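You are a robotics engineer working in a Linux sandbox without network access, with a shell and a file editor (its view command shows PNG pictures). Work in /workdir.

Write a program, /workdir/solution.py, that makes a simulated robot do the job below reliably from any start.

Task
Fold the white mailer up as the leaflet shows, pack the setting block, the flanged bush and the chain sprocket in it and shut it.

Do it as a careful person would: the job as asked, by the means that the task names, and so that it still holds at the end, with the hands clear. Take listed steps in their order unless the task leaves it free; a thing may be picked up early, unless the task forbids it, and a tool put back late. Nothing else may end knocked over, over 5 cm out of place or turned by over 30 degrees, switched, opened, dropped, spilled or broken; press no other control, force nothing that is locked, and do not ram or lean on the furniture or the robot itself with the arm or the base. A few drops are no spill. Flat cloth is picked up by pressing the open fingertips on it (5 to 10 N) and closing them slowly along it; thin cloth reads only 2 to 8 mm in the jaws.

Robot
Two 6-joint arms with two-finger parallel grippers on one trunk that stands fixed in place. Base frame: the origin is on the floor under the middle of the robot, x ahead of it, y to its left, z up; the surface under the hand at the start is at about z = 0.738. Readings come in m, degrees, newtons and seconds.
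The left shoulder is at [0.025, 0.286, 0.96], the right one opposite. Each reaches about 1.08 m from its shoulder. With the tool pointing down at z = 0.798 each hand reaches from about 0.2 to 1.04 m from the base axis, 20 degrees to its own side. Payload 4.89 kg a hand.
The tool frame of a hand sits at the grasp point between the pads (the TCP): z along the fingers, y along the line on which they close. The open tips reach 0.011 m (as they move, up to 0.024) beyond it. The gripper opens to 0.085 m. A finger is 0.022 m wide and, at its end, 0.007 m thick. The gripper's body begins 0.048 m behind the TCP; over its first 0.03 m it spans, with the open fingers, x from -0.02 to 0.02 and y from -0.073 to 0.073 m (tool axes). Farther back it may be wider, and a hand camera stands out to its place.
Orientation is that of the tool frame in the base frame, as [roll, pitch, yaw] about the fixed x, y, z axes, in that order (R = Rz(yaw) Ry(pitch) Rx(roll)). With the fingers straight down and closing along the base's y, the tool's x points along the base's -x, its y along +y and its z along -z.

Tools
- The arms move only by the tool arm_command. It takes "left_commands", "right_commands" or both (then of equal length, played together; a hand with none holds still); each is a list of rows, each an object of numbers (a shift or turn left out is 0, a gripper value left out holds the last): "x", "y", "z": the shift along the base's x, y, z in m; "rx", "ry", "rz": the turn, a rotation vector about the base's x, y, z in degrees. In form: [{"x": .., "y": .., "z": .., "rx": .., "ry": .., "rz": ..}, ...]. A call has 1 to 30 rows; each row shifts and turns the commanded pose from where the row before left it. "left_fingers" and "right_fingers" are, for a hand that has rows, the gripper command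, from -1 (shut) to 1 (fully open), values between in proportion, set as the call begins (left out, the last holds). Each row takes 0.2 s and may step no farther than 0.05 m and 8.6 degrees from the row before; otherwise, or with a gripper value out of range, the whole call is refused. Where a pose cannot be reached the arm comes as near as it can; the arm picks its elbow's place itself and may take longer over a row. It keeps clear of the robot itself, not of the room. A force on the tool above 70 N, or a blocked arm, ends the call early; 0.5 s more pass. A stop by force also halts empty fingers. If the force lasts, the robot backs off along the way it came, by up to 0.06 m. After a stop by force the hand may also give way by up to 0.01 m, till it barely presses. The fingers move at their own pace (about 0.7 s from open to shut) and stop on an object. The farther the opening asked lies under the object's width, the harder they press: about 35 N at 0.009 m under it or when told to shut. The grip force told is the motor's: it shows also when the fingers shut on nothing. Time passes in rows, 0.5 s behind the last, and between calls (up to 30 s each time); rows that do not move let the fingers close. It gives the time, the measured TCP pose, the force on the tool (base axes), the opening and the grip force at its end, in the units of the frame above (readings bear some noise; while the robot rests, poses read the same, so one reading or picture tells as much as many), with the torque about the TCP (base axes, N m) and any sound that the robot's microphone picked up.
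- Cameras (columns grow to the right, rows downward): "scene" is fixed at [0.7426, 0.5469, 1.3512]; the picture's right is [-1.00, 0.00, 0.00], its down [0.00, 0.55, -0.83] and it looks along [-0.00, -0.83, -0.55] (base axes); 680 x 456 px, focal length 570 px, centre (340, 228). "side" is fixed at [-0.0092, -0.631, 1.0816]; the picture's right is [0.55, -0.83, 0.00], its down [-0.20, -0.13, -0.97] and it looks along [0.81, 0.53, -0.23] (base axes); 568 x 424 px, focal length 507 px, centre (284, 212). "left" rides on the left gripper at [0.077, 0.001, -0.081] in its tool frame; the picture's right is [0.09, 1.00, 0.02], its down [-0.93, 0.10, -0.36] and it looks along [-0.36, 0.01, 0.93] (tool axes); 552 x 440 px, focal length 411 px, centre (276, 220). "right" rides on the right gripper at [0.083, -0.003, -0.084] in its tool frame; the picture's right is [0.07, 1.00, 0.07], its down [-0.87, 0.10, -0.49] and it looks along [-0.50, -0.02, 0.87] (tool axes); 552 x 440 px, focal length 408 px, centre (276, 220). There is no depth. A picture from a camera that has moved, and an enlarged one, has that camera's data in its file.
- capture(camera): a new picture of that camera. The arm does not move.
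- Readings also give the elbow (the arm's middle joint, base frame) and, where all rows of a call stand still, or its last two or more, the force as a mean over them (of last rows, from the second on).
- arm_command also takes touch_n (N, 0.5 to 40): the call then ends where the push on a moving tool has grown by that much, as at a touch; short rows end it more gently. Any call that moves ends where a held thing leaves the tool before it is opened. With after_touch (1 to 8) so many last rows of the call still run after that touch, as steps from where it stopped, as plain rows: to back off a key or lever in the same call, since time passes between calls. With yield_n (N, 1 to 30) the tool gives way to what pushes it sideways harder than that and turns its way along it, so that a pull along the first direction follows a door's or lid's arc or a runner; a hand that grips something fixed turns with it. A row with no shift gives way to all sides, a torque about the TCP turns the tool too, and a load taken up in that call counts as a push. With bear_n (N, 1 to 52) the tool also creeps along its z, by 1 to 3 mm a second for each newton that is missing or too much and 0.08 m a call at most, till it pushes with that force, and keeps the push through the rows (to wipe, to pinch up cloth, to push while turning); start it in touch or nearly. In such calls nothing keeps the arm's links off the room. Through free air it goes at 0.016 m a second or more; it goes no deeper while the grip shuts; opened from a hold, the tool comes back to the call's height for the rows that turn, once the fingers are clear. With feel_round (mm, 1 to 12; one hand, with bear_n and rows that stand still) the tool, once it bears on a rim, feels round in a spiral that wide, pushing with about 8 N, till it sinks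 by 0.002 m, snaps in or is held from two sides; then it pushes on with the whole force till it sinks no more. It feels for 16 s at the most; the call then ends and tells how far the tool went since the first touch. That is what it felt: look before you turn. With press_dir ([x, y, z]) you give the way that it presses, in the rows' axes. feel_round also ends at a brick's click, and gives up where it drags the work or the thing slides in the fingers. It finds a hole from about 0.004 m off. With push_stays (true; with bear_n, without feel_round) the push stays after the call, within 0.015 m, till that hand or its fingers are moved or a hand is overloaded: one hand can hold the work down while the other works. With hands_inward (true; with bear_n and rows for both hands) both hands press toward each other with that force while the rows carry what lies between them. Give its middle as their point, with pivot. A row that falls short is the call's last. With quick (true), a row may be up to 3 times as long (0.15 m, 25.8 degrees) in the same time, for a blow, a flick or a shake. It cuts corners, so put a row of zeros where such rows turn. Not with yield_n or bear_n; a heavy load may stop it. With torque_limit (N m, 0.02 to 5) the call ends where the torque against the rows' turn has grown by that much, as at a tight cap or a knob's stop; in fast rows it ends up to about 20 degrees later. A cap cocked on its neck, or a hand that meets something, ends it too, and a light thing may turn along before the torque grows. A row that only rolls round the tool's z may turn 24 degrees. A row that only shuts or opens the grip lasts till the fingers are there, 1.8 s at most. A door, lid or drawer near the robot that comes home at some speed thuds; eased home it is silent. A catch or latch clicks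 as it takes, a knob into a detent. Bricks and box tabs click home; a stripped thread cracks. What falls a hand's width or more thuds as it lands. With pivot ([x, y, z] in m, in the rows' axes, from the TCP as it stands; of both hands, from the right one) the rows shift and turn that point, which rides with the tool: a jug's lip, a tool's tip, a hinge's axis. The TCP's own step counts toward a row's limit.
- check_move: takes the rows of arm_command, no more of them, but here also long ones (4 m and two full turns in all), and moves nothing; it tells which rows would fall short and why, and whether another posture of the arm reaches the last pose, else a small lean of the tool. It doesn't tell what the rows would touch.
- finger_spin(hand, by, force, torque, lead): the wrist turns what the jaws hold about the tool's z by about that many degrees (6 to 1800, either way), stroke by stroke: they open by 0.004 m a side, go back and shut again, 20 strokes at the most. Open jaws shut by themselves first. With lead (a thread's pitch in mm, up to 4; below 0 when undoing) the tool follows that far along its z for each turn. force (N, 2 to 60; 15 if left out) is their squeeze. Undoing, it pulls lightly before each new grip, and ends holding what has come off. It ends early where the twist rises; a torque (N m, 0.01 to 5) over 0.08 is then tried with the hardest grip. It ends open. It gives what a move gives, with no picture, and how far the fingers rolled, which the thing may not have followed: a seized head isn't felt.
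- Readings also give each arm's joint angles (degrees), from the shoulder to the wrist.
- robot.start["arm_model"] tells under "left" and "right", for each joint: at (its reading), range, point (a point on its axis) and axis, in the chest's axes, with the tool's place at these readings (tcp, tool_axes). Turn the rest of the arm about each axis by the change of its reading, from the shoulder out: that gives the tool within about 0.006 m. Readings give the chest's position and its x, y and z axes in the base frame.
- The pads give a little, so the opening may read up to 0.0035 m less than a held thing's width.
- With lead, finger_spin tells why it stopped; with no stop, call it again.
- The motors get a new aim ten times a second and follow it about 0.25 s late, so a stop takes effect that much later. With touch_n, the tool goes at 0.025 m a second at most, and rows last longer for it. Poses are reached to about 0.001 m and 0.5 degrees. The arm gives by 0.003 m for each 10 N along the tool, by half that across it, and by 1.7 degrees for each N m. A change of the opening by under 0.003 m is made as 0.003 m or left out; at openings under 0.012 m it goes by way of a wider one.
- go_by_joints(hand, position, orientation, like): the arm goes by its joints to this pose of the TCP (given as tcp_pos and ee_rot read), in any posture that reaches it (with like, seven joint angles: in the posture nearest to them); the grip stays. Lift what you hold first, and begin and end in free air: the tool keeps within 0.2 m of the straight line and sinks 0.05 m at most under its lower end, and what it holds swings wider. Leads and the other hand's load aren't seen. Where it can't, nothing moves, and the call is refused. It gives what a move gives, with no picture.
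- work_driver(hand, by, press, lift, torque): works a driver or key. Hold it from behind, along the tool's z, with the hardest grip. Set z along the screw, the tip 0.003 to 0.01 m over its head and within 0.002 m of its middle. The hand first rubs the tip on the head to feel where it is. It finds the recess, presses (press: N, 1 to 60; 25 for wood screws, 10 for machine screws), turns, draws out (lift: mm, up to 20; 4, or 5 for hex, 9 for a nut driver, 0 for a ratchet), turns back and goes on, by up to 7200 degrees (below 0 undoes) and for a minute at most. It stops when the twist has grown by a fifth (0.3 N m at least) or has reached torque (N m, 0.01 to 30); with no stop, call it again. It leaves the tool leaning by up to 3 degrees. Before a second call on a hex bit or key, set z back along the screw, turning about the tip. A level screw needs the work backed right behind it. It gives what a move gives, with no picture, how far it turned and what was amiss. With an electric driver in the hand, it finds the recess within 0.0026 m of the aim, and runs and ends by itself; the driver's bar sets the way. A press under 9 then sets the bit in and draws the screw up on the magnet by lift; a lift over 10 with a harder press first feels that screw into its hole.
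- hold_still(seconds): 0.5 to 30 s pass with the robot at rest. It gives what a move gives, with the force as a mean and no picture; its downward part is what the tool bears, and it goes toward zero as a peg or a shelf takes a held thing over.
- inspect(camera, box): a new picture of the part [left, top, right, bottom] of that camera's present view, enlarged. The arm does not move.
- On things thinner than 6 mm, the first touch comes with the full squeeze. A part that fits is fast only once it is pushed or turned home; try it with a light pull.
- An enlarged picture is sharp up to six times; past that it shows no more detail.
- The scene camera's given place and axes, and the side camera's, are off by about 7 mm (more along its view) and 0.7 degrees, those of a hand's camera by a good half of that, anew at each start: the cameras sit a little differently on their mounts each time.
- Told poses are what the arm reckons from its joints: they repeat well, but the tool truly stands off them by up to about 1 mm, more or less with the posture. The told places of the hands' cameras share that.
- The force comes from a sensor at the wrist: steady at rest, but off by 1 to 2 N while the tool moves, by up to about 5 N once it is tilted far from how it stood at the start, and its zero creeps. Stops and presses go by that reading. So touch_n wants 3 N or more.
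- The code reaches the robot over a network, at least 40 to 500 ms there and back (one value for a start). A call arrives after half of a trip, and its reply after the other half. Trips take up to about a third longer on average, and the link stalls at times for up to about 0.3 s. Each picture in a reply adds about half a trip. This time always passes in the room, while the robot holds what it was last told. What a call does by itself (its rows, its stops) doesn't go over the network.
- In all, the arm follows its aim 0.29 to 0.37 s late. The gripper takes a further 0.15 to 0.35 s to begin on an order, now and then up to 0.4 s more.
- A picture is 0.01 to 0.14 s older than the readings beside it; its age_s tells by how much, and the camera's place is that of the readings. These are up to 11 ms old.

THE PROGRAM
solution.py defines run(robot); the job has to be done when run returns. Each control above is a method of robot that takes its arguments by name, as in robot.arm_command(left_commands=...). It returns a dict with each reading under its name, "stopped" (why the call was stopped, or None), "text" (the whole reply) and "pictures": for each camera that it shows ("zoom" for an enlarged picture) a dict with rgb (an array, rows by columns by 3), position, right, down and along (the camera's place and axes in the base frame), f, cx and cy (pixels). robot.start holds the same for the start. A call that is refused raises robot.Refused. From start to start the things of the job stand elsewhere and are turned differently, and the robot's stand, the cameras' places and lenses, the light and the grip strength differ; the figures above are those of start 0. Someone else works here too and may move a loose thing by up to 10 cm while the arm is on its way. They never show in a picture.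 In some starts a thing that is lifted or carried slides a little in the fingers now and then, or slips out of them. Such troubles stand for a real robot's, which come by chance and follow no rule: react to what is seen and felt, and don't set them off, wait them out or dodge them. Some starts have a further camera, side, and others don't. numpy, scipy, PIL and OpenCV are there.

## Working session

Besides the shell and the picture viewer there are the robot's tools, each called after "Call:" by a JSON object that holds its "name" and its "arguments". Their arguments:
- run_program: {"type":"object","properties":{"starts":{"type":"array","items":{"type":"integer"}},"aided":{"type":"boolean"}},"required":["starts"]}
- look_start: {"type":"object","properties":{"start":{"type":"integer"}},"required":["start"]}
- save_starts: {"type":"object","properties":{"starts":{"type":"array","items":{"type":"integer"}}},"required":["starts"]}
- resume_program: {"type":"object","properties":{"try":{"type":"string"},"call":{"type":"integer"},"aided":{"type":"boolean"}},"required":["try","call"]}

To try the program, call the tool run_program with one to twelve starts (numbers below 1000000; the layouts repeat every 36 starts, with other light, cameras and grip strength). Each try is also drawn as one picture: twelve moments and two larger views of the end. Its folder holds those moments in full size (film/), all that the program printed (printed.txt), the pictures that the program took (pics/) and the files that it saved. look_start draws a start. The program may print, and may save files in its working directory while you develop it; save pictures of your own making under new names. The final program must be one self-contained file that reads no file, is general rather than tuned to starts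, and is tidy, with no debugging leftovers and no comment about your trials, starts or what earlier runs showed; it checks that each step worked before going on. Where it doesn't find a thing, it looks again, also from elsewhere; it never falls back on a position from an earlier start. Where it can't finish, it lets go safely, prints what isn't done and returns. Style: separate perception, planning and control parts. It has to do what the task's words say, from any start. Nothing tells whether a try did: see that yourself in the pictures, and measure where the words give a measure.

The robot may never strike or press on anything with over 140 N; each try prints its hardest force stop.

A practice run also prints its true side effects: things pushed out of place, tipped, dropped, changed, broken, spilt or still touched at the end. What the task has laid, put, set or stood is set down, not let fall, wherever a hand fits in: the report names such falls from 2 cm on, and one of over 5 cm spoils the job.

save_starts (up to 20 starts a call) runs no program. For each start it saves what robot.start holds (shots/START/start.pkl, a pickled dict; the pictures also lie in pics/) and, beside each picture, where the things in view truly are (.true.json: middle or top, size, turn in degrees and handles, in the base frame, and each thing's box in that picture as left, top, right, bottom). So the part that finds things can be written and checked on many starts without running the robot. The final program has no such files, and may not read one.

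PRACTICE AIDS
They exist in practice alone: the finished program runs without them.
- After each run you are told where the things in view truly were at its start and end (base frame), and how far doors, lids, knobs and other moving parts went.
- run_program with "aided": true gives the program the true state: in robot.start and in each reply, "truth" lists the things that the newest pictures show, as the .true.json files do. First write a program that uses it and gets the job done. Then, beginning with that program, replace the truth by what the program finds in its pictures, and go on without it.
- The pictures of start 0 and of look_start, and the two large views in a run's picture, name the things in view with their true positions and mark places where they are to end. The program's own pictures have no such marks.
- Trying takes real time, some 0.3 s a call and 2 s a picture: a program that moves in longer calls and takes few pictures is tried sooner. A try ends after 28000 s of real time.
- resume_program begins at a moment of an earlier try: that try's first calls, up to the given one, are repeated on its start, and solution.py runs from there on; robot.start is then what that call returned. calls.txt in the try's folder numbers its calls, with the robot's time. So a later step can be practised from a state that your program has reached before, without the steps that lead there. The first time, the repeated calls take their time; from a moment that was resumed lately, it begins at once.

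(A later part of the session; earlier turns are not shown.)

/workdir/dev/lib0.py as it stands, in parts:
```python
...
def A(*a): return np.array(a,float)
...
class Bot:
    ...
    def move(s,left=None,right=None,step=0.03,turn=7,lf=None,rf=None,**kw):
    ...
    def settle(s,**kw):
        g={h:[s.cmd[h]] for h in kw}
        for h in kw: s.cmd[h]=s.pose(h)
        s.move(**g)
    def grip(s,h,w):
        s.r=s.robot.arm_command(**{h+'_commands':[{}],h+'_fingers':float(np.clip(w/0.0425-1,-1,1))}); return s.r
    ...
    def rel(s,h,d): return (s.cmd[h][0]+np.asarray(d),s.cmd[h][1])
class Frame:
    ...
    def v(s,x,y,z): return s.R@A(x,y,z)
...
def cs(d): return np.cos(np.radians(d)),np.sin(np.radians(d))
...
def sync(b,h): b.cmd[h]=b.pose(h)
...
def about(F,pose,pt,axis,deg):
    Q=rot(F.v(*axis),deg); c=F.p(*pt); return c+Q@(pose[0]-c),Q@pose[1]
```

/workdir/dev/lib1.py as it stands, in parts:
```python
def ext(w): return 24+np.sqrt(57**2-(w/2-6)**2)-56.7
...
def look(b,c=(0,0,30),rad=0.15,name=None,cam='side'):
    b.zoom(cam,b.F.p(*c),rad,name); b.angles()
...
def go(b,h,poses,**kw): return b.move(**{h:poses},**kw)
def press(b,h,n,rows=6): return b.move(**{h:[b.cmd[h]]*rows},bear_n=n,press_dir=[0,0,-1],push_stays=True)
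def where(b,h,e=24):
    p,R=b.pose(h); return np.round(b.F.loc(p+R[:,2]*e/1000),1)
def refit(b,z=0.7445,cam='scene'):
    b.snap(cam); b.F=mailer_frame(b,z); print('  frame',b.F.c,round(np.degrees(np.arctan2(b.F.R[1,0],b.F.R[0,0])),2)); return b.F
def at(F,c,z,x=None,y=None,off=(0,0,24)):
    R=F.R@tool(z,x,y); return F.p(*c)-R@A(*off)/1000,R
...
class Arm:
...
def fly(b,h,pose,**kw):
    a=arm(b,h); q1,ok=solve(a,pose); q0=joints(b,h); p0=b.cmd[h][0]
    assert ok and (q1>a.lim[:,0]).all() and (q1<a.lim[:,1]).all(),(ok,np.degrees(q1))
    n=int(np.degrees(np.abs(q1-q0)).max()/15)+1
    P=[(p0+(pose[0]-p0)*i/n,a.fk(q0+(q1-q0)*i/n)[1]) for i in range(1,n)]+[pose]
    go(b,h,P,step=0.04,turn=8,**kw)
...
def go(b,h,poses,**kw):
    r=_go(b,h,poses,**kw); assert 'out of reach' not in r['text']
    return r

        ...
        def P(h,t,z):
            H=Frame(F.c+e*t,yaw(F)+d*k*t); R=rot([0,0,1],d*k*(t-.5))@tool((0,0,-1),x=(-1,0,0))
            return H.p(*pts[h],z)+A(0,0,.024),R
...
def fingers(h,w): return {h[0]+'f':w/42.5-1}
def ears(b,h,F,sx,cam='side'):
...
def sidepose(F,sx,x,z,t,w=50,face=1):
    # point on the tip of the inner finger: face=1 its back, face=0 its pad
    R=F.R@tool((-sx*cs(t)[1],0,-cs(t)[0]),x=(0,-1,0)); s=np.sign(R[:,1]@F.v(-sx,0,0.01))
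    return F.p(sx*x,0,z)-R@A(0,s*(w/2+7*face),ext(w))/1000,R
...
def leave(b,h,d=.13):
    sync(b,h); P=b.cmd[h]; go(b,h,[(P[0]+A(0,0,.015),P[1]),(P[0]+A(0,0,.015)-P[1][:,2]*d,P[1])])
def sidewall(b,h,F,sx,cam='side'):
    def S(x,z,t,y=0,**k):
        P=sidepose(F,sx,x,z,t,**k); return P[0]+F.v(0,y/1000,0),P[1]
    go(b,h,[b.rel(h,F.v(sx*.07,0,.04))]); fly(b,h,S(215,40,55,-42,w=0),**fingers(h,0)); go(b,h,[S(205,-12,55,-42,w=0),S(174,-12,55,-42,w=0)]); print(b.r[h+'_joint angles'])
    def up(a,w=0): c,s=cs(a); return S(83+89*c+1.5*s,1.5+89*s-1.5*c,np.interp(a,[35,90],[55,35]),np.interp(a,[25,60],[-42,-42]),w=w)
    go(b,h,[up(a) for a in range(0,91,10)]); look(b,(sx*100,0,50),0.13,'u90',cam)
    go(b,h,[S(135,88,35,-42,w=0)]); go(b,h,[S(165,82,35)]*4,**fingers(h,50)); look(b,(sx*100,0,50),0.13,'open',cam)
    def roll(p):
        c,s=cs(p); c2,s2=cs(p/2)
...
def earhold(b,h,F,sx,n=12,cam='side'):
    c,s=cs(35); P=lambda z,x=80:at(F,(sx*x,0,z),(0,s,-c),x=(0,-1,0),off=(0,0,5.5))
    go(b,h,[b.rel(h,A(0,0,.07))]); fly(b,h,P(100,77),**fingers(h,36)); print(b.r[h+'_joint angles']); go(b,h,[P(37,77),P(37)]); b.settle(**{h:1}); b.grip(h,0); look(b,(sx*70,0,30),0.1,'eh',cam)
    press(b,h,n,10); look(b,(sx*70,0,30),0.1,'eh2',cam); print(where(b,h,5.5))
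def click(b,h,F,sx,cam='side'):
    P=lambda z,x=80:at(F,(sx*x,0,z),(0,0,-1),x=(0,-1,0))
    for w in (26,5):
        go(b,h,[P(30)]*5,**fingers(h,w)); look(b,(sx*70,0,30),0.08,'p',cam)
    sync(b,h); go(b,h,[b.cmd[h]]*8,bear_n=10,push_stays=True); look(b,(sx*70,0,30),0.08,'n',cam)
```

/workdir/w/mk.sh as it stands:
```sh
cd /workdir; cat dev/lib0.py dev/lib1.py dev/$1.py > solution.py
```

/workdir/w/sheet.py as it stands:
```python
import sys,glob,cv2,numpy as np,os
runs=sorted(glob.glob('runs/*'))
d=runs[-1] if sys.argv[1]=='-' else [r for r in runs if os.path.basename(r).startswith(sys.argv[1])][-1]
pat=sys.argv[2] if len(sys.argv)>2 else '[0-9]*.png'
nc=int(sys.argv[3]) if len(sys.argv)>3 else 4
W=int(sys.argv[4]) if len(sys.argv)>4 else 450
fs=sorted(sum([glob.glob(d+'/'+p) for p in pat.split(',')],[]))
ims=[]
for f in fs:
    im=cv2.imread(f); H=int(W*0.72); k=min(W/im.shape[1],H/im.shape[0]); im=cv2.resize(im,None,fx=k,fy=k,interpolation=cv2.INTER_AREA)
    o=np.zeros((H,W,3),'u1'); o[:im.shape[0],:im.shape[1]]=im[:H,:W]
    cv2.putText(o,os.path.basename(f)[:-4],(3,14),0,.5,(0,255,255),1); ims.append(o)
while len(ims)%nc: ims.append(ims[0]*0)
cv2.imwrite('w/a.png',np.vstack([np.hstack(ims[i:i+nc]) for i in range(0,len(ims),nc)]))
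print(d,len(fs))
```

Call:
{"name": "resume_program", "arguments": {"try": "027_start28", "call": 85, "aided": true}}

```text
start 28: the program ran to its end; ended at 362 s after 81 calls; force stops 0; side effects: spares box left front ear is still touched; spares box left back ear is still touched; spares box right inner is still touched; picture: runs/032_start28/film.png
truly, at the start (base frame, m): white mailer middle [0.739, -0.076, 0.746], turned -87.0 degrees; setting block middle [0.897, 0.148, 0.754], turned -17.0 degrees; white mailer inside top [0.743, -0.076, 0.747], turned -87.0 degrees; flanged bush middle [0.927, -0.371, 0.754], turned -156.0 degrees; chain sprocket middle [0.758, 0.278, 0.755], turned 176.0 degrees; white mailer right inner wall middle [0.747, -0.238, 0.746], turned to 0.0 degrees (shut 90.0, open 0.0); white mailer right front ear middle [0.67, -0.182, 0.746], turned to -0.0 degrees (shut 90.0, open 0.0); white mailer right wall top middle [0.746, -0.211, 0.746], turned to -0.0 degrees (shut 90.0, open 0.0); white mailer right outer wall middle [0.744, -0.184, 0.746], turned to -0.0 degrees (shut 90.0, open 0.0); white mailer left front ear middle [0.659, 0.022, 0.746], turned to -0.0 degrees (shut 90.0, open 0.0); white mailer left inner wall middle [0.73, 0.087, 0.746], turned to 0.0 degrees (shut 90.0, open 0.0); white mailer left wall top middle [0.731, 0.06, 0.746], turned to -0.0 degrees (shut 90.0, open 0.0); white mailer right back ear middle [0.819, -0.174, 0.746], turned to 0.0 degrees (shut 90.0, open 0.0); white mailer left outer wall middle [0.733, 0.032, 0.746], turned to -0.0 degrees (shut 90.0, open 0.0); white mailer front wall middle [0.663, -0.08, 0.746], turned to 0.0 degrees (shut 90.0, open 0.0);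 white mailer left back ear middle [0.808, 0.03, 0.746], turned to 0.0 degrees (shut 90.0, open 0.0)
truly, at the end (base frame, m): white mailer middle [0.609, -0.072, 0.746], turned -101.0 degrees; setting block middle [0.897, 0.148, 0.754], turned -17.0 degrees; white mailer inside top [0.613, -0.073, 0.747], turned -101.0 degrees; flanged bush middle [0.927, -0.371, 0.754], turned -156.0 degrees; chain sprocket middle [0.758, 0.278, 0.755], turned 176.0 degrees; white mailer right wall top middle [0.591, -0.167, 0.797], turned to 20.5 degrees (shut 90.0, open 0.0); white mailer right inner wall middle [0.592, -0.162, 0.823], turned to 7.7 degrees (shut 90.0, open 0.0); white mailer left front ear middle [0.592, 0.012, 0.772], turned to 90.5 degrees (shut 90.0, open 0.0); white mailer right outer wall middle [0.592, -0.161, 0.77], turned to 73.7 degrees (shut 90.0, open 0.0); white mailer left back ear middle [0.656, 0.0, 0.772], turned to 90.4 degrees (shut 90.0, open 0.0); white mailer right front ear middle [0.562, -0.145, 0.772], turned to 90.2 degrees (shut 90.0, open 0.0); white mailer right back ear middle [0.628, -0.154, 0.772], turned to 96.9 degrees (shut 90.0, open 0.0); white mailer left outer wall middle [0.629, 0.034, 0.746], turned to 0.7 degrees (shut 90.0, open 0.0); white mailer left wall top middle [0.634, 0.061, 0.747], turned to 0.1 degrees (shut 90.0, open 0.0); white mailer right lid wing middle [0.66, -0.173, 0.845], turned to -0.9 degrees (shut 90.0, open 0.0); white mailer left inner wall middle [0.639, 0.088, 0.747], turned to 0.2 degrees (shut 90.0, open 0.0)
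truly, parts that move: white mailer right inner wall turns from 90 (shut) to 0 (open) degrees: 0 at the start, -5 to 13.3 on the way, 7.7 at the end; white mailer right front ear turns from 90 (shut) to 0 (open) degrees: -0 at the start, -1.4 to 169.1 on the way, 90.2 at the end; white mailer right wall top turns from 90 (shut) to 0 (open) degrees: -0 at the start, -0 to 32.4 on the way, 20.5 at the end; white mailer right outer wall turns from 90 (shut) to 0 (open) degrees: -0 at the start, -1.7 to 90.5 on the way, 73.7 at the end; white mailer left front ear turns from 90 (shut) to 0 (open) degrees: -0 at the start, -1.2 to 163.6 on the way, 90.5 at the end; white mailer left inner wall turns from 90 (shut) to 0 (open) degrees: 0 at the start, 0 to 0.2 on the way, 0.2 at the end; white mailer left wall top turns from 90 (shut) to 0 (open) degrees: -0 at the start, -0 to 0.1 on the way, 0.1 at the end; white mailer right back ear turns from 90 (shut) to 0 (open) degrees: 0 at the start, -1.3 to 171.9 on the way, 96.9 at the end
=80 fw=80 lbe=134 lfe=95 rbe=-1 rfe=-1 (0.606, -0.072, -100.0, 0)
   l: e [-1.1 -0.   0.4] F [-0.2 -2.2  1.8] | bw=90 fw=80 lbe=165 lfe=95 rbe=-1 rfe=-1 (0.606, -0.072, -100.0, 0)
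   l: e [ 0.6 -0.8 -0.2] F [-0.2 -3.6  0.1] | bw=75 fw=80 lbe=96 rbe=-1 rfe=-1 (0.606, -0.072, -100.0, 0)
[29.3, 35.0, 0.0, 109.2, 177.7, 100.6, 15.9]
   l: e [-0.2 -0.3  1. ] F [-0.4 -0.6  0.8] | bw=75 fw=80 lbe=89 lfe=89 rbe=-1 rfe=-1 (0.606, -0.072, -100.0, 0)
   l: e [-0.4 -0.7 -0.2] F [-0.3 -4.6 11.9] | bw=76 fw=80 lbe=90 lfe=90 rbe=-1 rfe=-1 (0.606, -0.072, -100.0, 0)
[-80.5  -0.6  36.8]
  frame [ 0.6071 -0.0719  0.7445] -100.18
   r: e [ -0.3  -0.6 -11. ] F [-0.   2.4  0.5] | bw=76 fw=80 lbe=90 lfe=90 l=-1 rfe=-1 rlw=-1 (0.607, -0.072, -100.0, 0)
[-22.1, 20.4, 0.0, 143.5, 146.3, 32.3, -111.2]
   r: e [0.7 0.3 0.9] F [-0.1  3.1  0.5] | bw=77 fw=81 lbe=90 lfe=90 rfe=134 (0.608, -0.072, -100.0, 0)
   r: e [0.7 0.2 0.8] F [1.1 0.7 0.6] | bw=77 fw=81 lbe=90 lfe=89 rfe=169 (0.611, -0.073, -99.0, 0)
   r: e [-0.   0.1  0.7] F [-1.5  2.7  0.6] | fw=81 lbe=90 lfe=90 rfe=98 (0.608, -0.073, -100.0, 0)
   r: e [ 0.4 -0.1 -0.1] F [0.5 1.9 0.4] | bw=78 lbe=90 lfe=90 rbe=131 rfe=98 rlw=-1 (0.609, -0.073, -100.0, 0)
   r: e [ 2.   0.4 -0.1] F [2.3 5.2 0.9] | bw=79 lbe=90 lfe=92 rbe=172 rfe=98 rlw=-1 (0.604, -0.071, -103.0, 0)
   r: e [ 0.1 -0.6 -0.1] F [-1.8  2.4  0.1] | fw=82 lbe=90 lfe=91 rbe=100 (0.608, -0.072, -101.0, 0)
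[-22.3, 37.8, 0.0, 133.5, 154.8, 37.1, -20.0]
   r: e [ 0.5 -1.1  0.5] F [0.7 1.3 0.3] | fw=82 lbe=90 lfe=90 low=1 rfe=98 riw=6 row=83 rwt=7 (0.609, -0.072, -101.0, 0)
   r: e [ 0.5 -0.5 -0.4] F [-0.4  1.3  0.5] | bw=80 fw=82 lbe=90 lfe=90 low=1 riw=1 row=39 rwt=1 (0.609, -0.072, -101.0, 0)
   r: e [ 0.8 -1.3  0.3] F [1.  0.5 0.8] | lbe=90 lfe=90 low=1 rbe=100 rfe=98 riw=4 rlw=-1 row=76 rwt=5 (0.609, -0.072, -101.0, 0)
   r: e [ 2.6 -0.4  3. ] F [ 5.5 -1.2 11.7] | lbe=90 lfe=90 low=1 rbe=100 rfe=98 riw=13 rlw=-1 row=55 rwt=32 (0.609, -0.072, -100.0, 0)
   r: e [ 2.1 -0.3  4.1] F [ 3.3 -2.2 12.4] | lbe=90 lfe=90 low=1 rbe=100 rfe=98 riw=2 rlw=-1 row=76 rwt=14 (0.609, -0.072, -100.0, 0)
   r: e [ 2.  -0.4  5. ] F [ 3.2 -4.1 12.9] | lbe=90 lfe=90 low=1 rbe=94 rfe=90 riw=-5 rlw=-1 row=90 (0.609, -0.072, -100.0, 0)
   r: e [-0.3  0.   0.1] F [ 3.2 -2.3 10.3] | lbe=90 lfe=90 low=1 rbe=94 rfe=90 riw=-5 rlw=-1 row=90 (0.609, -0.072, -100.0, 0)
   r: e [-0.3  0.   0.1] F [ 3.2 -2.3 10.3] | lbe=90 lfe=90 low=1 rbe=97 rfe=90 riw=8 rlw=-1 row=74 rwt=20 (0.609, -0.072, -101.0, 0)
```

```bash
cd /workdir && python3 w/sheet.py 032 '0[78]_*.png,1[5678]_*.png' 3 520
```

```text
runs/032_start28 6
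```

View /workdir/w/a.png

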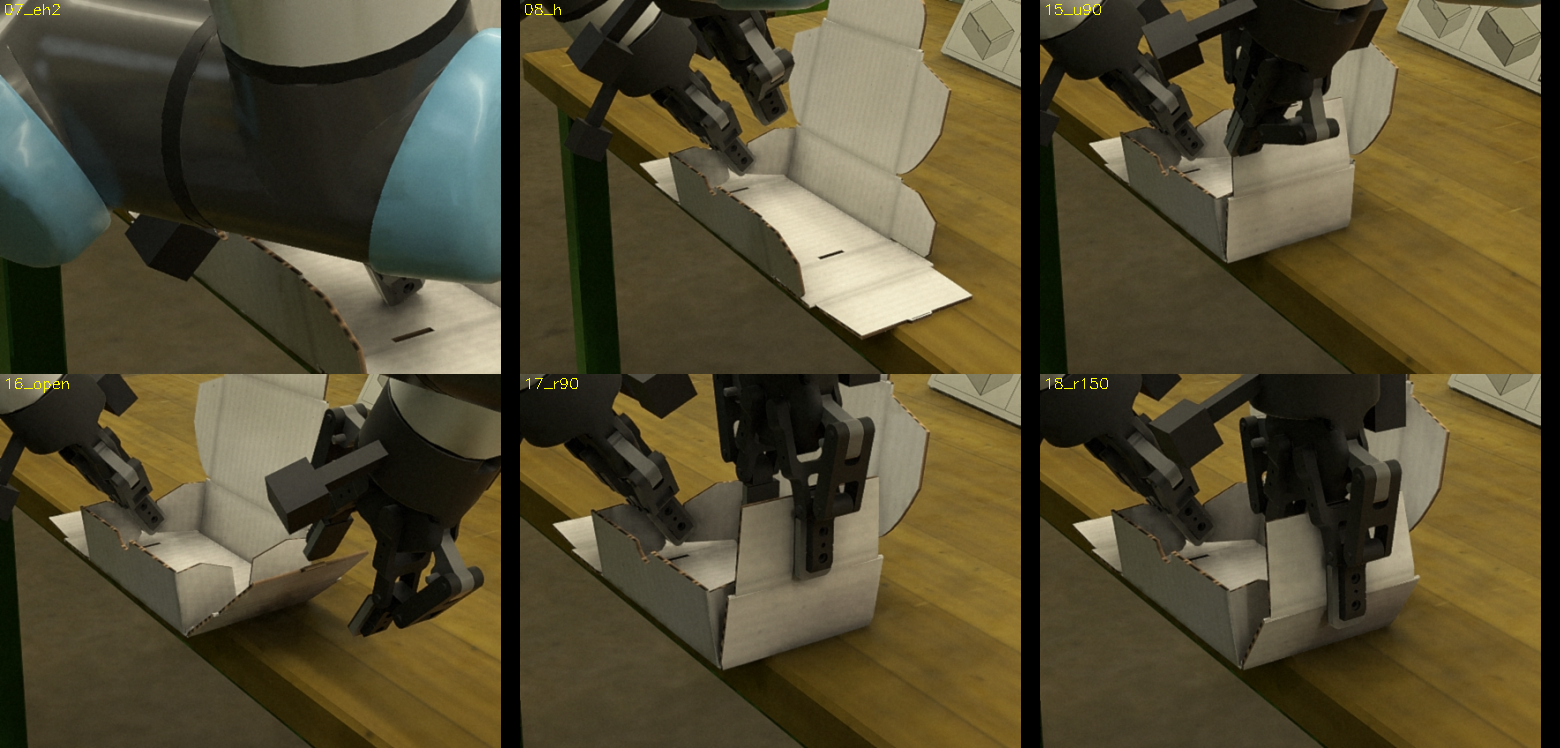

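```bash
cd /workdir && sed -n 108,126p runs/032_start28/calls.txt | tr '\n' ';' ; cat > dev/e11.py <<'EOF'
def run(robot):
    b=Bot(robot)
    F=refit(b,cam='scene'); h='left'; sx=-1; cam='scene'
    c,s=cs(35); P=lambda z,x=80:at(F,(sx*x,0,z),(0,s,-c),x=(0,-1,0),off=(0,0,5.5))
    go(b,h,[b.rel(h,A(0,0,.07))]); fly(b,h,P(100,77),**fingers(h,36)); go(b,h,[P(37,77),P(37)]); b.settle(**{h:1}); b.grip(h,.0015); look(b,(sx*70,0,30),0.1,'eh',cam); print(b.r['left_gripper_width'],b.r['left_grip_force'])
    for n in (10,20,30):
        sync(b,h); press(b,h,n,10); look(b,(sx*70,0,30),0.1,'eh2',cam); print(where(b,h,5.5),b.r['left_gripper_width'],b.r['left_grip_force'])
    sync(b,h); press(b,h,2,10); sync(b,h); b.grip(h,.03); go(b,h,[P(100)]); look(b,(sx*70,0,30),0.1,'free',cam)
    c,s=cs(20); P=lambda z:at(F,(sx*77,0,z),(-sx*s,0,-c),x=(sx,0,0),off=(0,0,ext(78)))
    fly(b,h,P(90),**fingers(h,78)); go(b,h,[P(58)]); look(b,(sx*70,0,30),0.1,'o',cam); press(b,h,10); look(b,(sx*70,0,30),0.1,'o',cam)
    for w in (68,58,50):
        sync(b,h); b.move(**{h:[b.cmd[h]]*8},bear_n=12,press_dir=[0,0,-1],push_stays=True,**fingers(h,w)); look(b,(sx*70,0,30),0.1,'c%d'%w,cam); print(b.r['left_gripper_width'],b.r['left_grip_force'])
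EOF
sh w/mk.sh e11
```

```text
108 279.7 s inspect;109 281.2 s arm_command;110 284.8 s hold_still;111 284.9 s inspect;112 286.4 s arm_command;113 288.5 s arm_command;114 288.5 s inspect;115 289.8 s arm_command;116 294.9 s arm_command;117 296.4 s arm_command;118 297.3 s arm_command;119 298.6 s arm_command;120 298.6 s inspect;121 301.3 s arm_command;122 301.4 s inspect;123 303.3 s arm_command;124 303.3 s capture;125 303.4 s inspect;126 308.1 s arm_command;
```

Call:
{"name": "resume_program", "arguments": {"try": "032_start28", "call": 114, "aided": true}}

```text
start 28: the program ran to its end; ended at 327 s after 29 calls; force stops 0; side effects: spares box is still touched; spares box left front ear is still touched; spares box left back ear is still touched; picture: runs/033_start28/film.png
truly, at the start (base frame, m): white mailer middle [0.739, -0.076, 0.746], turned -87.0 degrees; setting block middle [0.897, 0.148, 0.754], turned -17.0 degrees; white mailer inside top [0.743, -0.076, 0.747], turned -87.0 degrees; flanged bush middle [0.927, -0.371, 0.754], turned -156.0 degrees; chain sprocket middle [0.758, 0.278, 0.755], turned 176.0 degrees; white mailer right inner wall middle [0.747, -0.238, 0.746], turned to 0.0 degrees (shut 90.0, open 0.0); white mailer right front ear middle [0.67, -0.182, 0.746], turned to -0.0 degrees (shut 90.0, open 0.0); white mailer right wall top middle [0.746, -0.211, 0.746], turned to -0.0 degrees (shut 90.0, open 0.0); white mailer right outer wall middle [0.744, -0.184, 0.746], turned to -0.0 degrees (shut 90.0, open 0.0); white mailer left front ear middle [0.659, 0.022, 0.746], turned to -0.0 degrees (shut 90.0, open 0.0); white mailer left inner wall middle [0.73, 0.087, 0.746], turned to 0.0 degrees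 (shut 90.0, open 0.0); white mailer left wall top middle [0.731, 0.06, 0.746], turned to -0.0 degrees (shut 90.0, open 0.0); white mailer right back ear middle [0.819, -0.174, 0.746], turned to 0.0 degrees (shut 90.0, open 0.0); white mailer left outer wall middle [0.733, 0.032, 0.746], turned to -0.0 degrees (shut 90.0, open 0.0); white mailer front wall middle [0.663, -0.08, 0.746], turned to 0.0 degrees (shut 90.0, open 0.0); white mailer left back ear middle [0.808, 0.03, 0.746], turned to 0.0 degrees (shut 90.0, open 0.0)
truly, at the end (base frame, m): white mailer middle [0.607, -0.072, 0.746], turned -101.0 degrees; setting block middle [0.897, 0.148, 0.754], turned -17.0 degrees; white mailer inside top [0.611, -0.073, 0.747], turned -101.0 degrees; flanged bush middle [0.927, -0.371, 0.754], turned -156.0 degrees; chain sprocket middle [0.758, 0.278, 0.755], turned 176.0 degrees; white mailer left front ear middle [0.594, 0.01, 0.768], turned to 93.7 degrees (shut 90.0, open 0.0); white mailer left back ear middle [0.654, -0.003, 0.772], turned to 97.2 degrees (shut 90.0, open 0.0); white mailer right outer wall middle [0.587, -0.178, 0.746], turned to 0.0 degrees (shut 90.0, open 0.0); white mailer back wall middle [0.661, -0.082, 0.77], turned to 83.0 degrees (shut 90.0, open 0.0); white mailer left outer wall middle [0.628, 0.034, 0.746], turned to 0.0 degrees (shut 90.0, open 0.0); white mailer front wall middle [0.558, -0.063, 0.77], turned to 92.9 degrees (shut 90.0, open 0.0); white mailer right back ear middle [0.642, -0.183, 0.769], turned to -1.3 degrees (shut 90.0, open 0.0); white mailer left lid wing middle [0.688, 0.003, 0.845], turned to -1.4 degrees (shut 90.0, open 0.0); white mailer right front ear middle [0.538, -0.163, 0.769], turned to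 -1.4 degrees (shut 90.0, open 0.0); white mailer left wall top middle [0.633, 0.061, 0.746], turned to 0.1 degrees (shut 90.0, open 0.0); white mailer right wall top middle [0.582, -0.206, 0.746], turned to -0.0 degrees (shut 90.0, open 0.0)
truly, parts that move: white mailer right inner wall turns from 90 (shut) to 0 (open) degrees: 0 at the start, 0 to 0 on the way, 0 at the end; white mailer right front ear turns from 90 (shut) to 0 (open) degrees: -0 at the start, -1.4 to -0 on the way, -1.4 at the end; white mailer right wall top turns from 90 (shut) to 0 (open) degrees: -0 at the start, -0 to -0 on the way, -0 at the end; white mailer right outer wall turns from 90 (shut) to 0 (open) degrees: -0 at the start, -0 to -0 on the way, 0 at the end; white mailer left front ear turns from 90 (shut) to 0 (open) degrees: -0 at the start, -1.2 to 163.6 on the way, 93.7 at the end; white mailer left inner wall turns from 90 (shut) to 0 (open) degrees: 0 at the start, 0 to 0.2 on the way, 0.2 at the end; white mailer left wall top turns from 90 (shut) to 0 (open) degrees: -0 at the start, -0 to 0.1 on the way, 0.1 at the end; white mailer right back ear turns from 90 (shut) to 0 (open) degrees: 0 at the start, -1.3 to 0 on the way, -1.3 at the end
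  frame [ 0.6062 -0.072   0.7445] -100.29
   l: e [ 0.6 -0.1  0.2] F [-0.2 -1.   0.9] | bw=75 fw=80 lbe=90 lfe=90 rbe=-1 rfe=-1 (0.606, -0.072, -100.0, 0)
0.0029 26.9
   l: e [ 0.1 -0.2 -0.3] F [-1.1 -2.9  8.7] | bw=76 fw=80 lbe=90 lfe=90 rbe=-1 rfe=-1 (0.606, -0.072, -100.0, 0)
[-79.3  -0.6  37.2] 0.0029 26.5
   l: e [ 0.2 -1.3 -2.3] F [-1.7 -7.2 18.6] | bw=78 fw=81 lbe=91 lfe=91 rbe=-1 rfe=-1 (0.606, -0.072, -100.0, 0)
[-79.1  -1.8  34.9] 0.0032 26.5
   l: e [ -0.3  -1.3 -11.5] F [ -5.  -14.1  31. ] | bw=92 fw=92 lbe=90 lfe=90 rbe=-1 rfe=-1 (0.607, -0.072, -100.0, 0)
[-79.4  -3.1  23.4] 0.0032 27.3
   l: e [ 0.4  1.5 -0.1] F [-0.3 -1.1  0.6] | bw=81 fw=82 lbe=90 lfe=90 l=-1 rbe=-1 rfe=-1 rlw=-1 (0.607, -0.072, -101.0, 0)
   l: e [-0.1  0.8  0.2] F [-0.7 -1.4 -0.6] | bw=80 fw=82 lbe=90 lfe=90 rbe=-1 rfe=-1 (0.607, -0.072, -101.0, 0)
   l: e [-0.2  2.1 -8.7] F [-1.5 -1.8  9.6] | bw=79 fw=85 lbe=90 lfe=91 llw=-3 rbe=-1 rfe=-1 (0.607, -0.072, -101.0, 0)
   l: e [-0.4  0.6  1.4] F [-1.6 -0.7 11.7] | bw=84 fw=92 lbe=92 lfe=93 llw=-5 rbe=-1 rfe=-1 (0.607, -0.072, -101.0, 0)
0.0695 2.4
   l: e [-0.4 -0.7  2. ] F [-3.5 -2.9 12.9] | bw=88 fw=93 lbe=94 lfe=94 llw=-5 rbe=-1 rfe=-1 (0.607, -0.072, -101.0, 0)
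0.0593 3.5
  stopped in row 2 (left hand): the held thing left the tool;  l: e [0. 0. 0.] F [-0.4 -1.7  3.5] | bw=83 fw=93 lbe=97 lfe=94 llw=-1 rbe=-1 rfe=-1 (0.607, -0.072, -101.0, 0)
0.0496 0.6
```

```bash
cd /workdir && python3 - <<'EOF'
s=open('dev/lib1.py').read()
s=s.replace("""    def up(a,w=0): c,s=cs(a); return S(83+89*c+1.5*s,1.5+89*s-1.5*c,np.interp(a,[35,90],[55,35]),np.interp(a,[25,60],[-42,-42]),w=w)
    go(b,h,[up(a) for a in range(0,91,10)]); look(b,(sx*100,0,50),0.13,'u90',cam)
    go(b,h,[S(135,88,35,-42,w=0)]); go(b,h,[S(165,82,35)]*4,**fingers(h,50)); look(b,(sx*100,0,50),0.13,'open',cam)
""","""    def up(a,w=0): c,s=cs(a); return S(83+87*c+1.5*s,1.5+87*s-1.5*c,np.interp(a,[35,90],[55,35]),np.interp(a,[20,60],[-42,0]),w=w)
    go(b,h,[up(a) for a in range(0,61,10)]); look(b,(sx*100,0,50),0.13,'u60',cam)
    b.grip(h,.05); look(b,(sx*100,0,50),0.13,'open',cam)
""")
s=s.replace("press(b,h,n,10); look(b,(sx*70,0,30),0.1,'eh2',cam); print(where(b,h,5.5))","press(b,h,34,14); print(where(b,h,5.5)); sync(b,h); press(b,h,n,6); look(b,(sx*70,0,30),0.1,'eh2',cam); print(where(b,h,5.5))").replace("b.settle(**{h:1}); b.grip(h,0); look(b,(sx*70","b.settle(**{h:1}); b.grip(h,0.0015); look(b,(sx*70")
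open('dev/lib1.py','w').write(s)
EOF
cat > dev/e11.py <<'EOF'
def run(robot):
    b=Bot(robot)
    F=refit(b,cam='scene')
    earhold(b,'left',F,-1,cam='scene')
    leave(b,'right'); F=refit(b,cam='side'); look(b,name='h')
    ears(b,'right',F,1)
    sidewall(b,'right',F,1)
    click(b,'right',F,1)
    h='right'; sync(b,h); b.grip(h,.05); look(b,(70,0,30),0.08,'up')
EOF
sh w/mk.sh e11
```

```text
(no output)
```

Call:
{"name": "resume_program", "arguments": {"try": "032_start28", "call": 114, "aided": true}}

```text
start 28: the program ran to its end; ended at 365 s after 55 calls; force stops 0; side effects: spares box is still touched; spares box left front ear is still touched; spares box lid is still touched; spares box flap is still touched; spares box left back ear is still touched; spares box right inner is still touched; picture: runs/034_start28/film.png
truly, at the start (base frame, m): white mailer middle [0.739, -0.076, 0.746], turned -87.0 degrees; setting block middle [0.897, 0.148, 0.754], turned -17.0 degrees; white mailer inside top [0.743, -0.076, 0.747], turned -87.0 degrees; flanged bush middle [0.927, -0.371, 0.754], turned -156.0 degrees; chain sprocket middle [0.758, 0.278, 0.755], turned 176.0 degrees; white mailer right inner wall middle [0.747, -0.238, 0.746], turned to 0.0 degrees (shut 90.0, open 0.0); white mailer right front ear middle [0.67, -0.182, 0.746], turned to -0.0 degrees (shut 90.0, open 0.0); white mailer right wall top middle [0.746, -0.211, 0.746], turned to -0.0 degrees (shut 90.0, open 0.0); white mailer right outer wall middle [0.744, -0.184, 0.746], turned to -0.0 degrees (shut 90.0, open 0.0); white mailer left front ear middle [0.659, 0.022, 0.746], turned to -0.0 degrees (shut 90.0, open 0.0); white mailer left inner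 wall middle [0.73, 0.087, 0.746], turned to 0.0 degrees (shut 90.0, open 0.0); white mailer left wall top middle [0.731, 0.06, 0.746], turned to -0.0 degrees (shut 90.0, open 0.0); white mailer right back ear middle [0.819, -0.174, 0.746], turned to 0.0 degrees (shut 90.0, open 0.0); white mailer left outer wall middle [0.733, 0.032, 0.746], turned to -0.0 degrees (shut 90.0, open 0.0); white mailer front wall middle [0.663, -0.08, 0.746], turned to 0.0 degrees (shut 90.0, open 0.0); white mailer left back ear middle [0.808, 0.03, 0.746], turned to 0.0 degrees (shut 90.0, open 0.0)
truly, at the end (base frame, m): white mailer middle [0.613, -0.072, 0.746], turned -99.0 degrees; setting block middle [0.897, 0.148, 0.754], turned -17.0 degrees; white mailer inside top [0.617, -0.073, 0.747], turned -99.0 degrees; flanged bush middle [0.927, -0.371, 0.754], turned -156.0 degrees; chain sprocket middle [0.758, 0.278, 0.755], turned 176.0 degrees; white mailer right wall top middle [0.6, -0.164, 0.796], turned to 60.0 degrees (shut 90.0, open 0.0); white mailer right inner wall middle [0.603, -0.139, 0.791], turned to 61.8 degrees (shut 90.0, open 0.0); white mailer left front ear middle [0.595, 0.012, 0.771], turned to 90.1 degrees (shut 90.0, open 0.0); white mailer left back ear middle [0.654, 0.003, 0.769], turned to 90.5 degrees (shut 90.0, open 0.0); white mailer left outer wall middle [0.63, 0.035, 0.746], turned to 0.3 degrees (shut 90.0, open 0.0); white mailer right outer wall middle [0.6, -0.16, 0.77], turned to 75.4 degrees (shut 90.0, open 0.0); white mailer right front ear middle [0.571, -0.147, 0.771], turned to 88.1 degrees (shut 90.0, open 0.0); white mailer right back ear middle [0.63, -0.155, 0.769], turned to 89.4 degrees (shut 90.0, open 0.0); white mailer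 left wall top middle [0.634, 0.062, 0.746], turned to 0.1 degrees (shut 90.0, open 0.0); white mailer right lid wing middle [0.647, -0.168, 0.846], turned to -1.4 degrees (shut 90.0, open 0.0); white mailer left inner wall middle [0.638, 0.089, 0.747], turned to 0.2 degrees (shut 90.0, open 0.0)
truly, parts that move: white mailer right inner wall turns from 90 (shut) to 0 (open) degrees: 0 at the start, 0 to 89.4 on the way, 61.8 at the end; white mailer right front ear turns from 90 (shut) to 0 (open) degrees: -0 at the start, -1.4 to 172 on the way, 88.1 at the end; white mailer right wall top turns from 90 (shut) to 0 (open) degrees: -0 at the start, -0 to 88.4 on the way, 60 at the end; white mailer right outer wall turns from 90 (shut) to 0 (open) degrees: -0 at the start, -0 to 90.6 on the way, 75.4 at the end; white mailer left front ear turns from 90 (shut) to 0 (open) degrees: -0 at the start, -0 to 95 on the way, 90.1 at the end; white mailer left inner wall turns from 90 (shut) to 0 (open) degrees: 0 at the start, 0 to 0.2 on the way, 0.2 at the end; white mailer left wall top turns from 90 (shut) to 0 (open) degrees: -0 at the start, -0 to 0.1 on the way, 0.1 at the end; white mailer right back ear turns from 90 (shut) to 0 (open) degrees: 0 at the start, -1.3 to 172 on the way, 89.4 at the end
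  frame [ 0.6062 -0.072   0.7445] -100.29
[29.4, 35.1, 0.0, 108.7, 177.3, 100.8, 15.8]
   l: e [0.4 0.8 0.7] F [-0.  -0.3  0.8] | bw=75 fw=80 lbe=90 lfe=90 rbe=-1 rfe=-1 (0.606, -0.072, -100.0, 0)
[-79.3  -1.9  23.7]
   l: e [-0.   0.2  0.3] F [-0.3 -8.3 12.7] | bw=92 fw=86 lbe=90 lfe=90 rbe=-1 rfe=-1 (0.607, -0.072, -101.0, 0)
[-79.4  -1.7  23.9]
  frame [ 0.6094 -0.0726  0.7445] -100.76
   r: e [ -0.2  -0.8 -11.8] F [-0.2  2.3  0.5] | bw=92 fw=86 lbe=90 lfe=90 l=-1 rfe=-1 rlw=-1 (0.609, -0.073, -101.0, 0)
[-21.8, 20.5, 0.0, 144.0, 148.3, 32.4, -109.7]
   r: e [ 0.6  0.5 -0.1] F [0.2 2.9 1.3] | bw=92 fw=86 lbe=90 lfe=90 rfe=140 (0.61, -0.073, -100.0, 0)
   r: e [0.6 0.7 0.5] F [0.3 2.1 1. ] | bw=92 fw=86 lbe=90 lfe=90 rfe=167 (0.611, -0.073, -100.0, 0)
   r: e [ 0.1  0.8 -0.3] F [-0.8  1.9  0.7] | fw=86 lbe=90 lfe=90 rfe=95 (0.611, -0.073, -100.0, 0)
   r: e [ 0.7 -0.3  0. ] F [-0.1  2.1  0.9] | bw=92 lbe=90 lfe=90 rbe=136 rfe=95 rlw=-1 (0.612, -0.073, -100.0, 0)
   r: e [0.6 0.8 0.6] F [0.7 4.  0.8] | bw=92 lbe=90 lfe=90 rbe=172 rfe=95 rlw=-1 (0.61, -0.073, -101.0, 0)
   r: e [0.3 0.  0.3] F [-2.   2.3  0.3] | fw=86 lbe=90 lfe=90 rbe=98 (0.611, -0.073, -100.0, 0)
[-22.3, 37.9, 0.0, 133.6, 155.5, 36.8, -19.8]
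   r: e [-0.3  0.5  0.8] F [ 0.3  1.  -0.1] | fw=86 lbe=90 lfe=90 riw=6 rlw=-1 row=55 rwt=7 (0.612, -0.073, -100.0, 0)
   r: e [-0.3  0.5  0.8] F [ 0.3  1.  -0.1] | fw=86 lbe=90 lfe=90 riw=6 rlw=-1 row=67 rwt=7 (0.612, -0.073, -100.0, 0)
   r: e [0.7 0.4 2. ] F [4.2 0.3 4.1] | lbe=90 lfe=90 rbe=98 rfe=95 riw=16 rlw=-3 row=91 rwt=66 (0.612, -0.073, -100.0, 0)
   r: e [-4.7  3.  16.1] F [-8.8 -2.1 32.3] | lbe=90 lfe=90 rbe=98 rfe=93 riw=29 rlw=-1 row=86 rwt=88 (0.614, -0.072, -98.0, 0)
   r: e [-2.1  2.5 10. ] F [-2.7 -0.7 20.7] | lbe=90 lfe=90 rbe=94 rfe=90 riw=53 rlw=-1 row=86 rwt=81 (0.614, -0.072, -98.0, 0)
   r: e [-1.2  2.4  9.9] F [ 0.2  0.4 21.2] | lbe=90 lfe=90 rbe=89 rfe=89 riw=88 rlw=-1 row=89 rwt=80 (0.614, -0.072, -98.0, 0)
   r: e [-0.  -0.5  0.1] F [-1.   0.5  9.6] | lbe=90 lfe=90 rbe=89 rfe=89 riw=89 rlw=-1 row=89 rwt=79 (0.613, -0.072, -99.0, 0)
   r: e [-0.  -0.5  0.1] F [-1.   0.5  9.6] | lbe=90 lfe=90 rbe=89 rfe=88 riw=62 rlw=-1 row=75 rwt=60 (0.613, -0.072, -99.0, 0)
```

```bash
cd /workdir && python3 w/sheet.py 034 '1[1-6]_*.png' 3 560
```

```text
runs/034_start28 6
```

View /workdir/w/a.png

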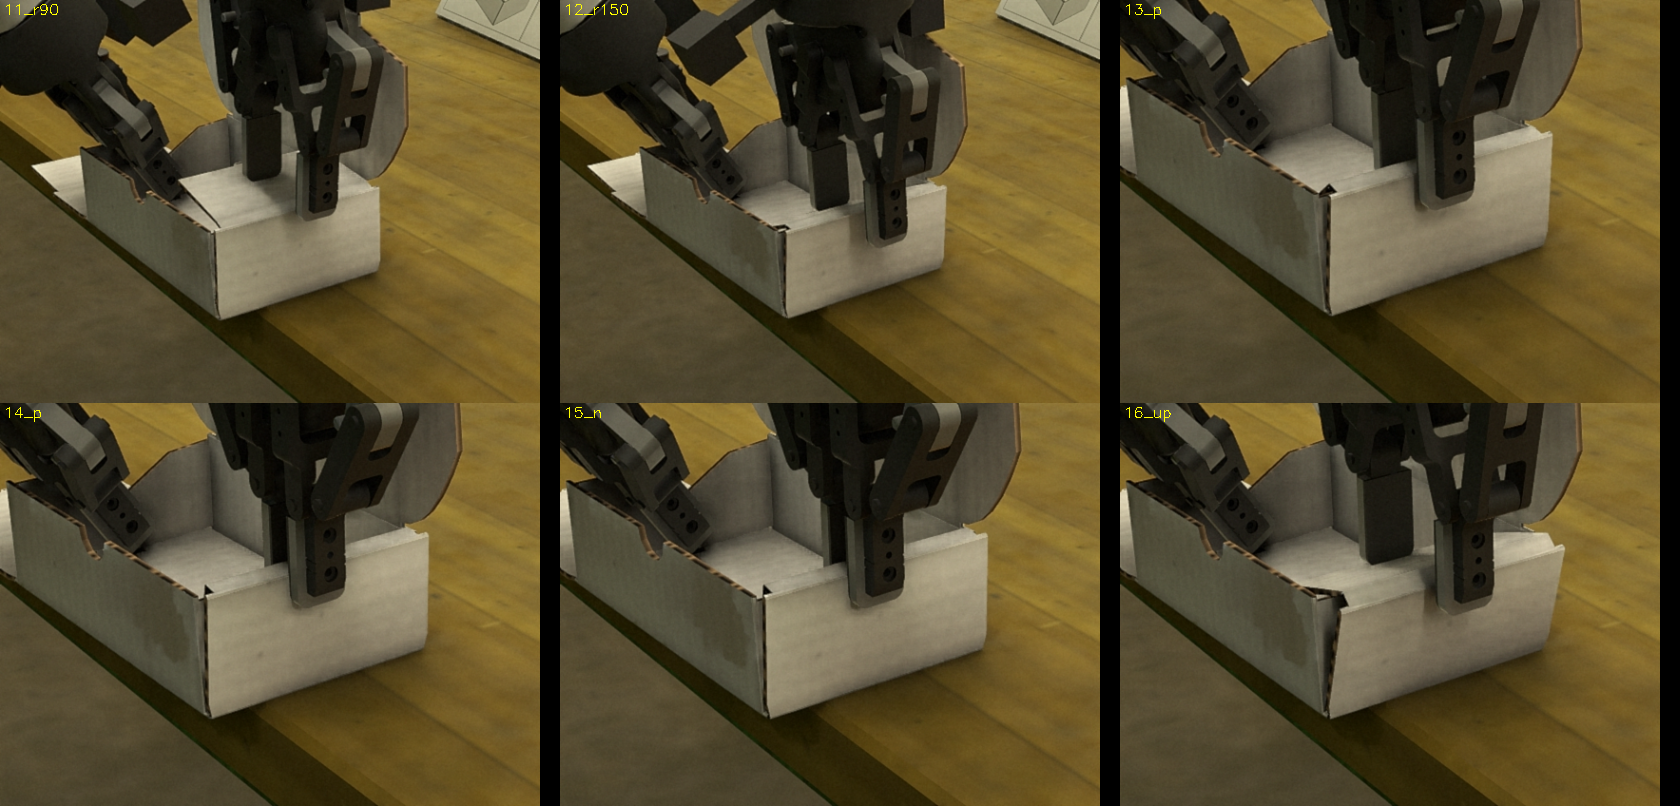

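```bash
cd /workdir && python3 - <<'EOF'
s=open('dev/lib1.py').read()
s=s.replace("""        P=sidepose(F,sx,x,z,t,**k); return P[0]+F.v(0,y/1000,0),P[1]""","""        P=about(F,sidepose(F,sx,x,z,t,**k),(sx*x,0,z),(1,0,0),12*np.interp(t,[35,55],[1,0])); return P[0]+F.v(0,min(y,-8)/1000,0),P[1]""")
s=s.replace("P=lambda z,x=80:at(F,(sx*x,0,z),(0,0,-1),x=(0,-1,0))\n    for w in (26,5):\n        go(b,h,[P(30)]*5","P=lambda z,x=80:at(F,(sx*x,-6,z),(0,.21,-1),x=(0,-1,0))\n    for w in (26,14,5):\n        go(b,h,[P(24)]*5")
s=s.replace("at(F,(sx*x,0,z),(0,s,-c),x=(0,-1,0),off=(0,0,5.5))","at(F,(sx*x,-3,z),(0,s,-c),x=(0,-1,0),off=(0,0,5.5))")
open('dev/lib1.py','w').write(s)
EOF
sh w/mk.sh e11
```

```text
(no output)
```

Call:
{"name": "resume_program", "arguments": {"try": "032_start28", "call": 114, "aided": true}}

```text
start 28: the program ran to its end; ended at 368 s after 57 calls; force stops 0; side effects: spares box is still touched; spares box left front ear is still touched; spares box left back ear is still touched; spares box right inner is still touched; spares box left side is still touched; picture: runs/035_start28/film.png
truly, at the start (base frame, m): white mailer middle [0.739, -0.076, 0.746], turned -87.0 degrees; setting block middle [0.897, 0.148, 0.754], turned -17.0 degrees; white mailer inside top [0.743, -0.076, 0.747], turned -87.0 degrees; flanged bush middle [0.927, -0.371, 0.754], turned -156.0 degrees; chain sprocket middle [0.758, 0.278, 0.755], turned 176.0 degrees; white mailer right inner wall middle [0.747, -0.238, 0.746], turned to 0.0 degrees (shut 90.0, open 0.0); white mailer right front ear middle [0.67, -0.182, 0.746], turned to -0.0 degrees (shut 90.0, open 0.0); white mailer right wall top middle [0.746, -0.211, 0.746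], turned to -0.0 degrees (shut 90.0, open 0.0); white mailer right outer wall middle [0.744, -0.184, 0.746], turned to -0.0 degrees (shut 90.0, open 0.0); white mailer left front ear middle [0.659, 0.022, 0.746], turned to -0.0 degrees (shut 90.0, open 0.0); white mailer left inner wall middle [0.73, 0.087, 0.746], turned to 0.0 degrees (shut 90.0, open 0.0); white mailer left wall top middle [0.731, 0.06, 0.746], turned to -0.0 degrees (shut 90.0, open 0.0); white mailer right back ear middle [0.819, -0.174, 0.746], turned to 0.0 degrees (shut 90.0, open 0.0); white mailer left outer wall middle [0.733, 0.032, 0.746], turned to -0.0 degrees (shut 90.0, open 0.0); white mailer front wall middle [0.663, -0.08, 0.746], turned to 0.0 degrees (shut 90.0, open 0.0); white mailer left back ear middle [0.808, 0.03, 0.746], turned to 0.0 degrees (shut 90.0, open 0.0)
truly, at the end (base frame, m): white mailer middle [0.61, -0.075, 0.746], turned -100.0 degrees; setting block middle [0.897, 0.148, 0.754], turned -17.0 degrees; white mailer inside top [0.614, -0.075, 0.748], turned -100.0 degrees; flanged bush middle [0.927, -0.371, 0.754], turned -156.0 degrees; chain sprocket middle [0.758, 0.278, 0.755], turned 176.0 degrees; white mailer right wall top middle [0.596, -0.156, 0.796], turned to 82.0 degrees (shut 90.0, open 0.0); white mailer left front ear middle [0.594, 0.009, 0.77], turned to 89.6 degrees (shut 90.0, open 0.0); white mailer right inner wall middle [0.6, -0.138, 0.778], turned to 61.3 degrees (shut 90.0, open 0.0); white mailer right outer wall middle [0.596, -0.158, 0.771], turned to 86.8 degrees (shut 90.0, open 0.0); white mailer right front ear middle [0.567, -0.148, 0.77], turned to 89.5 degrees (shut 90.0, open 0.0); white mailer left back ear middle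 [0.652, -0.001, 0.769], turned to 89.7 degrees (shut 90.0, open 0.0); white mailer left outer wall middle [0.629, 0.032, 0.746], turned to 0.1 degrees (shut 90.0, open 0.0); white mailer right back ear middle [0.625, -0.158, 0.769], turned to 89.4 degrees (shut 90.0, open 0.0); white mailer left wall top middle [0.633, 0.059, 0.746], turned to 0.1 degrees (shut 90.0, open 0.0); white mailer right lid wing middle [0.644, -0.171, 0.846], turned to -1.1 degrees (shut 90.0, open 0.0); white mailer left inner wall middle [0.638, 0.086, 0.746], turned to 0.2 degrees (shut 90.0, open 0.0)
truly, parts that move: white mailer right inner wall turns from 90 (shut) to 0 (open) degrees: 0 at the start, 0 to 82.3 on the way, 61.3 at the end; white mailer right front ear turns from 90 (shut) to 0 (open) degrees: -0 at the start, -1.4 to 172 on the way, 89.5 at the end; white mailer right wall top turns from 90 (shut) to 0 (open) degrees: -0 at the start, -0 to 98.9 on the way, 82 at the end; white mailer right outer wall turns from 90 (shut) to 0 (open) degrees: -0 at the start, -0 to 90.7 on the way, 86.8 at the end; white mailer left front ear turns from 90 (shut) to 0 (open) degrees: -0 at the start, -0 to 95 on the way, 89.6 at the end; white mailer left inner wall turns from 90 (shut) to 0 (open) degrees: 0 at the start, 0 to 0.2 on the way, 0.2 at the end; white mailer left wall top turns from 90 (shut) to 0 (open) degrees: -0 at the start, -0 to 0.1 on the way, 0.1 at the end; white mailer right back ear turns from 90 (shut) to 0 (open) degrees: 0 at the start, -1.3 to 166.6 on the way, 89.4 at the end
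  frame [ 0.6062 -0.072   0.7445] -100.29
[29.4, 34.7, 0.0, 109.5, 177.6, 100.7, 15.8]
   l: e [0.5 0.1 0.2] F [-0.3 -0.9  1.1] | bw=75 fw=80 lbe=90 lfe=90 rbe=-1 rfe=-1 (0.606, -0.072, -100.0, 0)
[-79.8  -5.2  23.7]
   l: e [0.1 0.2 0.3] F [-3.3 -8.2 13.3] | bw=92 fw=88 lbe=90 lfe=90 rbe=-1 rfe=-1 (0.607, -0.072, -101.0, 0)
[-79.7  -5.   24. ]
  frame [ 0.6084 -0.0731  0.7445] -100.71
   r: e [  0.5  -1.1 -11.4] F [-0.6  2.2  0.5] | bw=92 fw=88 lbe=90 lfe=90 l=-1 rfe=-1 rlw=-1 (0.609, -0.073, -101.0, 0)
[-22.2, 20.3, 0.0, 144.0, 146.9, 32.6, -110.8]
   r: e [0.7 0.5 0. ] F [0.3 2.5 1. ] | bw=92 fw=88 lbe=90 lfe=90 rfe=143 (0.61, -0.073, -100.0, 0)
   r: e [0.3 0.5 0.4] F [-1.2  1.7  0.5] | fw=88 lbe=90 lfe=90 rfe=166 (0.61, -0.073, -100.0, 0)
   r: e [ 0.3  0.6 -0.1] F [-0.7  2.2  0.4] | fw=88 lbe=90 lfe=90 rfe=95 (0.61, -0.073, -101.0, 0)
   r: e [ 0.8 -0.2 -0.4] F [-0.   2.2  0.5] | bw=92 lbe=90 lfe=90 rbe=138 rfe=95 rlw=-1 (0.61, -0.073, -100.0, 0)
   r: e [0.5 0.5 0.2] F [0.5 3.3 0.7] | bw=92 lbe=90 lfe=90 rbe=167 rfe=95 rlw=-1 (0.609, -0.073, -101.0, 0)
   r: e [ 0.2 -0.  -0.5] F [-0.8  1.8  0.2] | fw=88 lbe=90 lfe=90 rbe=97 (0.61, -0.073, -100.0, 0)
[-22.5, 38.1, 0.0, 133.4, 154.7, 36.6, -20.4]
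   r: e [-0.1  0.7 -0. ] F [-0.1  1.7  0.3] | fw=88 lbe=90 lfe=90 riw=6 rlw=-1 row=54 rwt=8 (0.611, -0.073, -100.0, 1)
   r: e [-0.1  0.7 -0. ] F [-0.1  1.7  0.3] | fw=88 lbe=90 lfe=90 riw=6 rlw=-1 row=66 rwt=7 (0.611, -0.073, -100.0, 0)
   r: e [0.3 0.8 1.1] F [1.5 0.9 2.6] | lbe=90 lfe=90 rbe=97 rfe=95 riw=13 rlw=-1 row=91 rwt=72 (0.61, -0.073, -100.0, 0)
   r: e [-0.8  0.4  0.1] F [-2.3 -0.4  2.9] | lbe=90 lfe=90 rbe=96 rfe=95 riw=48 rlw=-1 row=91 rwt=99 (0.61, -0.073, -100.0, 0)
   r: e [-0.8  0.6 -0.4] F [-3.4 -0.7  0.3] | lbe=90 lfe=90 rbe=90 rfe=90 riw=60 rlw=-1 row=89 rwt=98 (0.611, -0.074, -100.0, 0)
   r: e [-2.1  0.7  0.2] F [-7.8  0.3  1.2] | lbe=90 lfe=90 rbe=89 rfe=90 riw=67 rlw=-1 row=89 rwt=93 (0.611, -0.075, -100.0, 0)
   r: e [-1.2  0.9  1.1] F [-2.8 -0.   3.1] | lbe=90 lfe=90 rbe=89 rfe=90 riw=79 rlw=-1 row=89 rwt=86 (0.611, -0.075, -100.0, 0)
   r: e [ 0.1  0.5 -0.7] F [-1.  -2.4  9.4] | lbe=90 lfe=90 rbe=89 rfe=90 riw=82 rlw=-1 row=89 rwt=83 (0.611, -0.075, -99.0, 0)
   r: e [ 0.1  0.5 -0.7] F [-1.  -2.4  9.4] | lbe=90 lfe=90 rbe=89 rfe=90 riw=61 rlw=-1 row=87 rwt=82 (0.61, -0.075, -100.0, 0)
```

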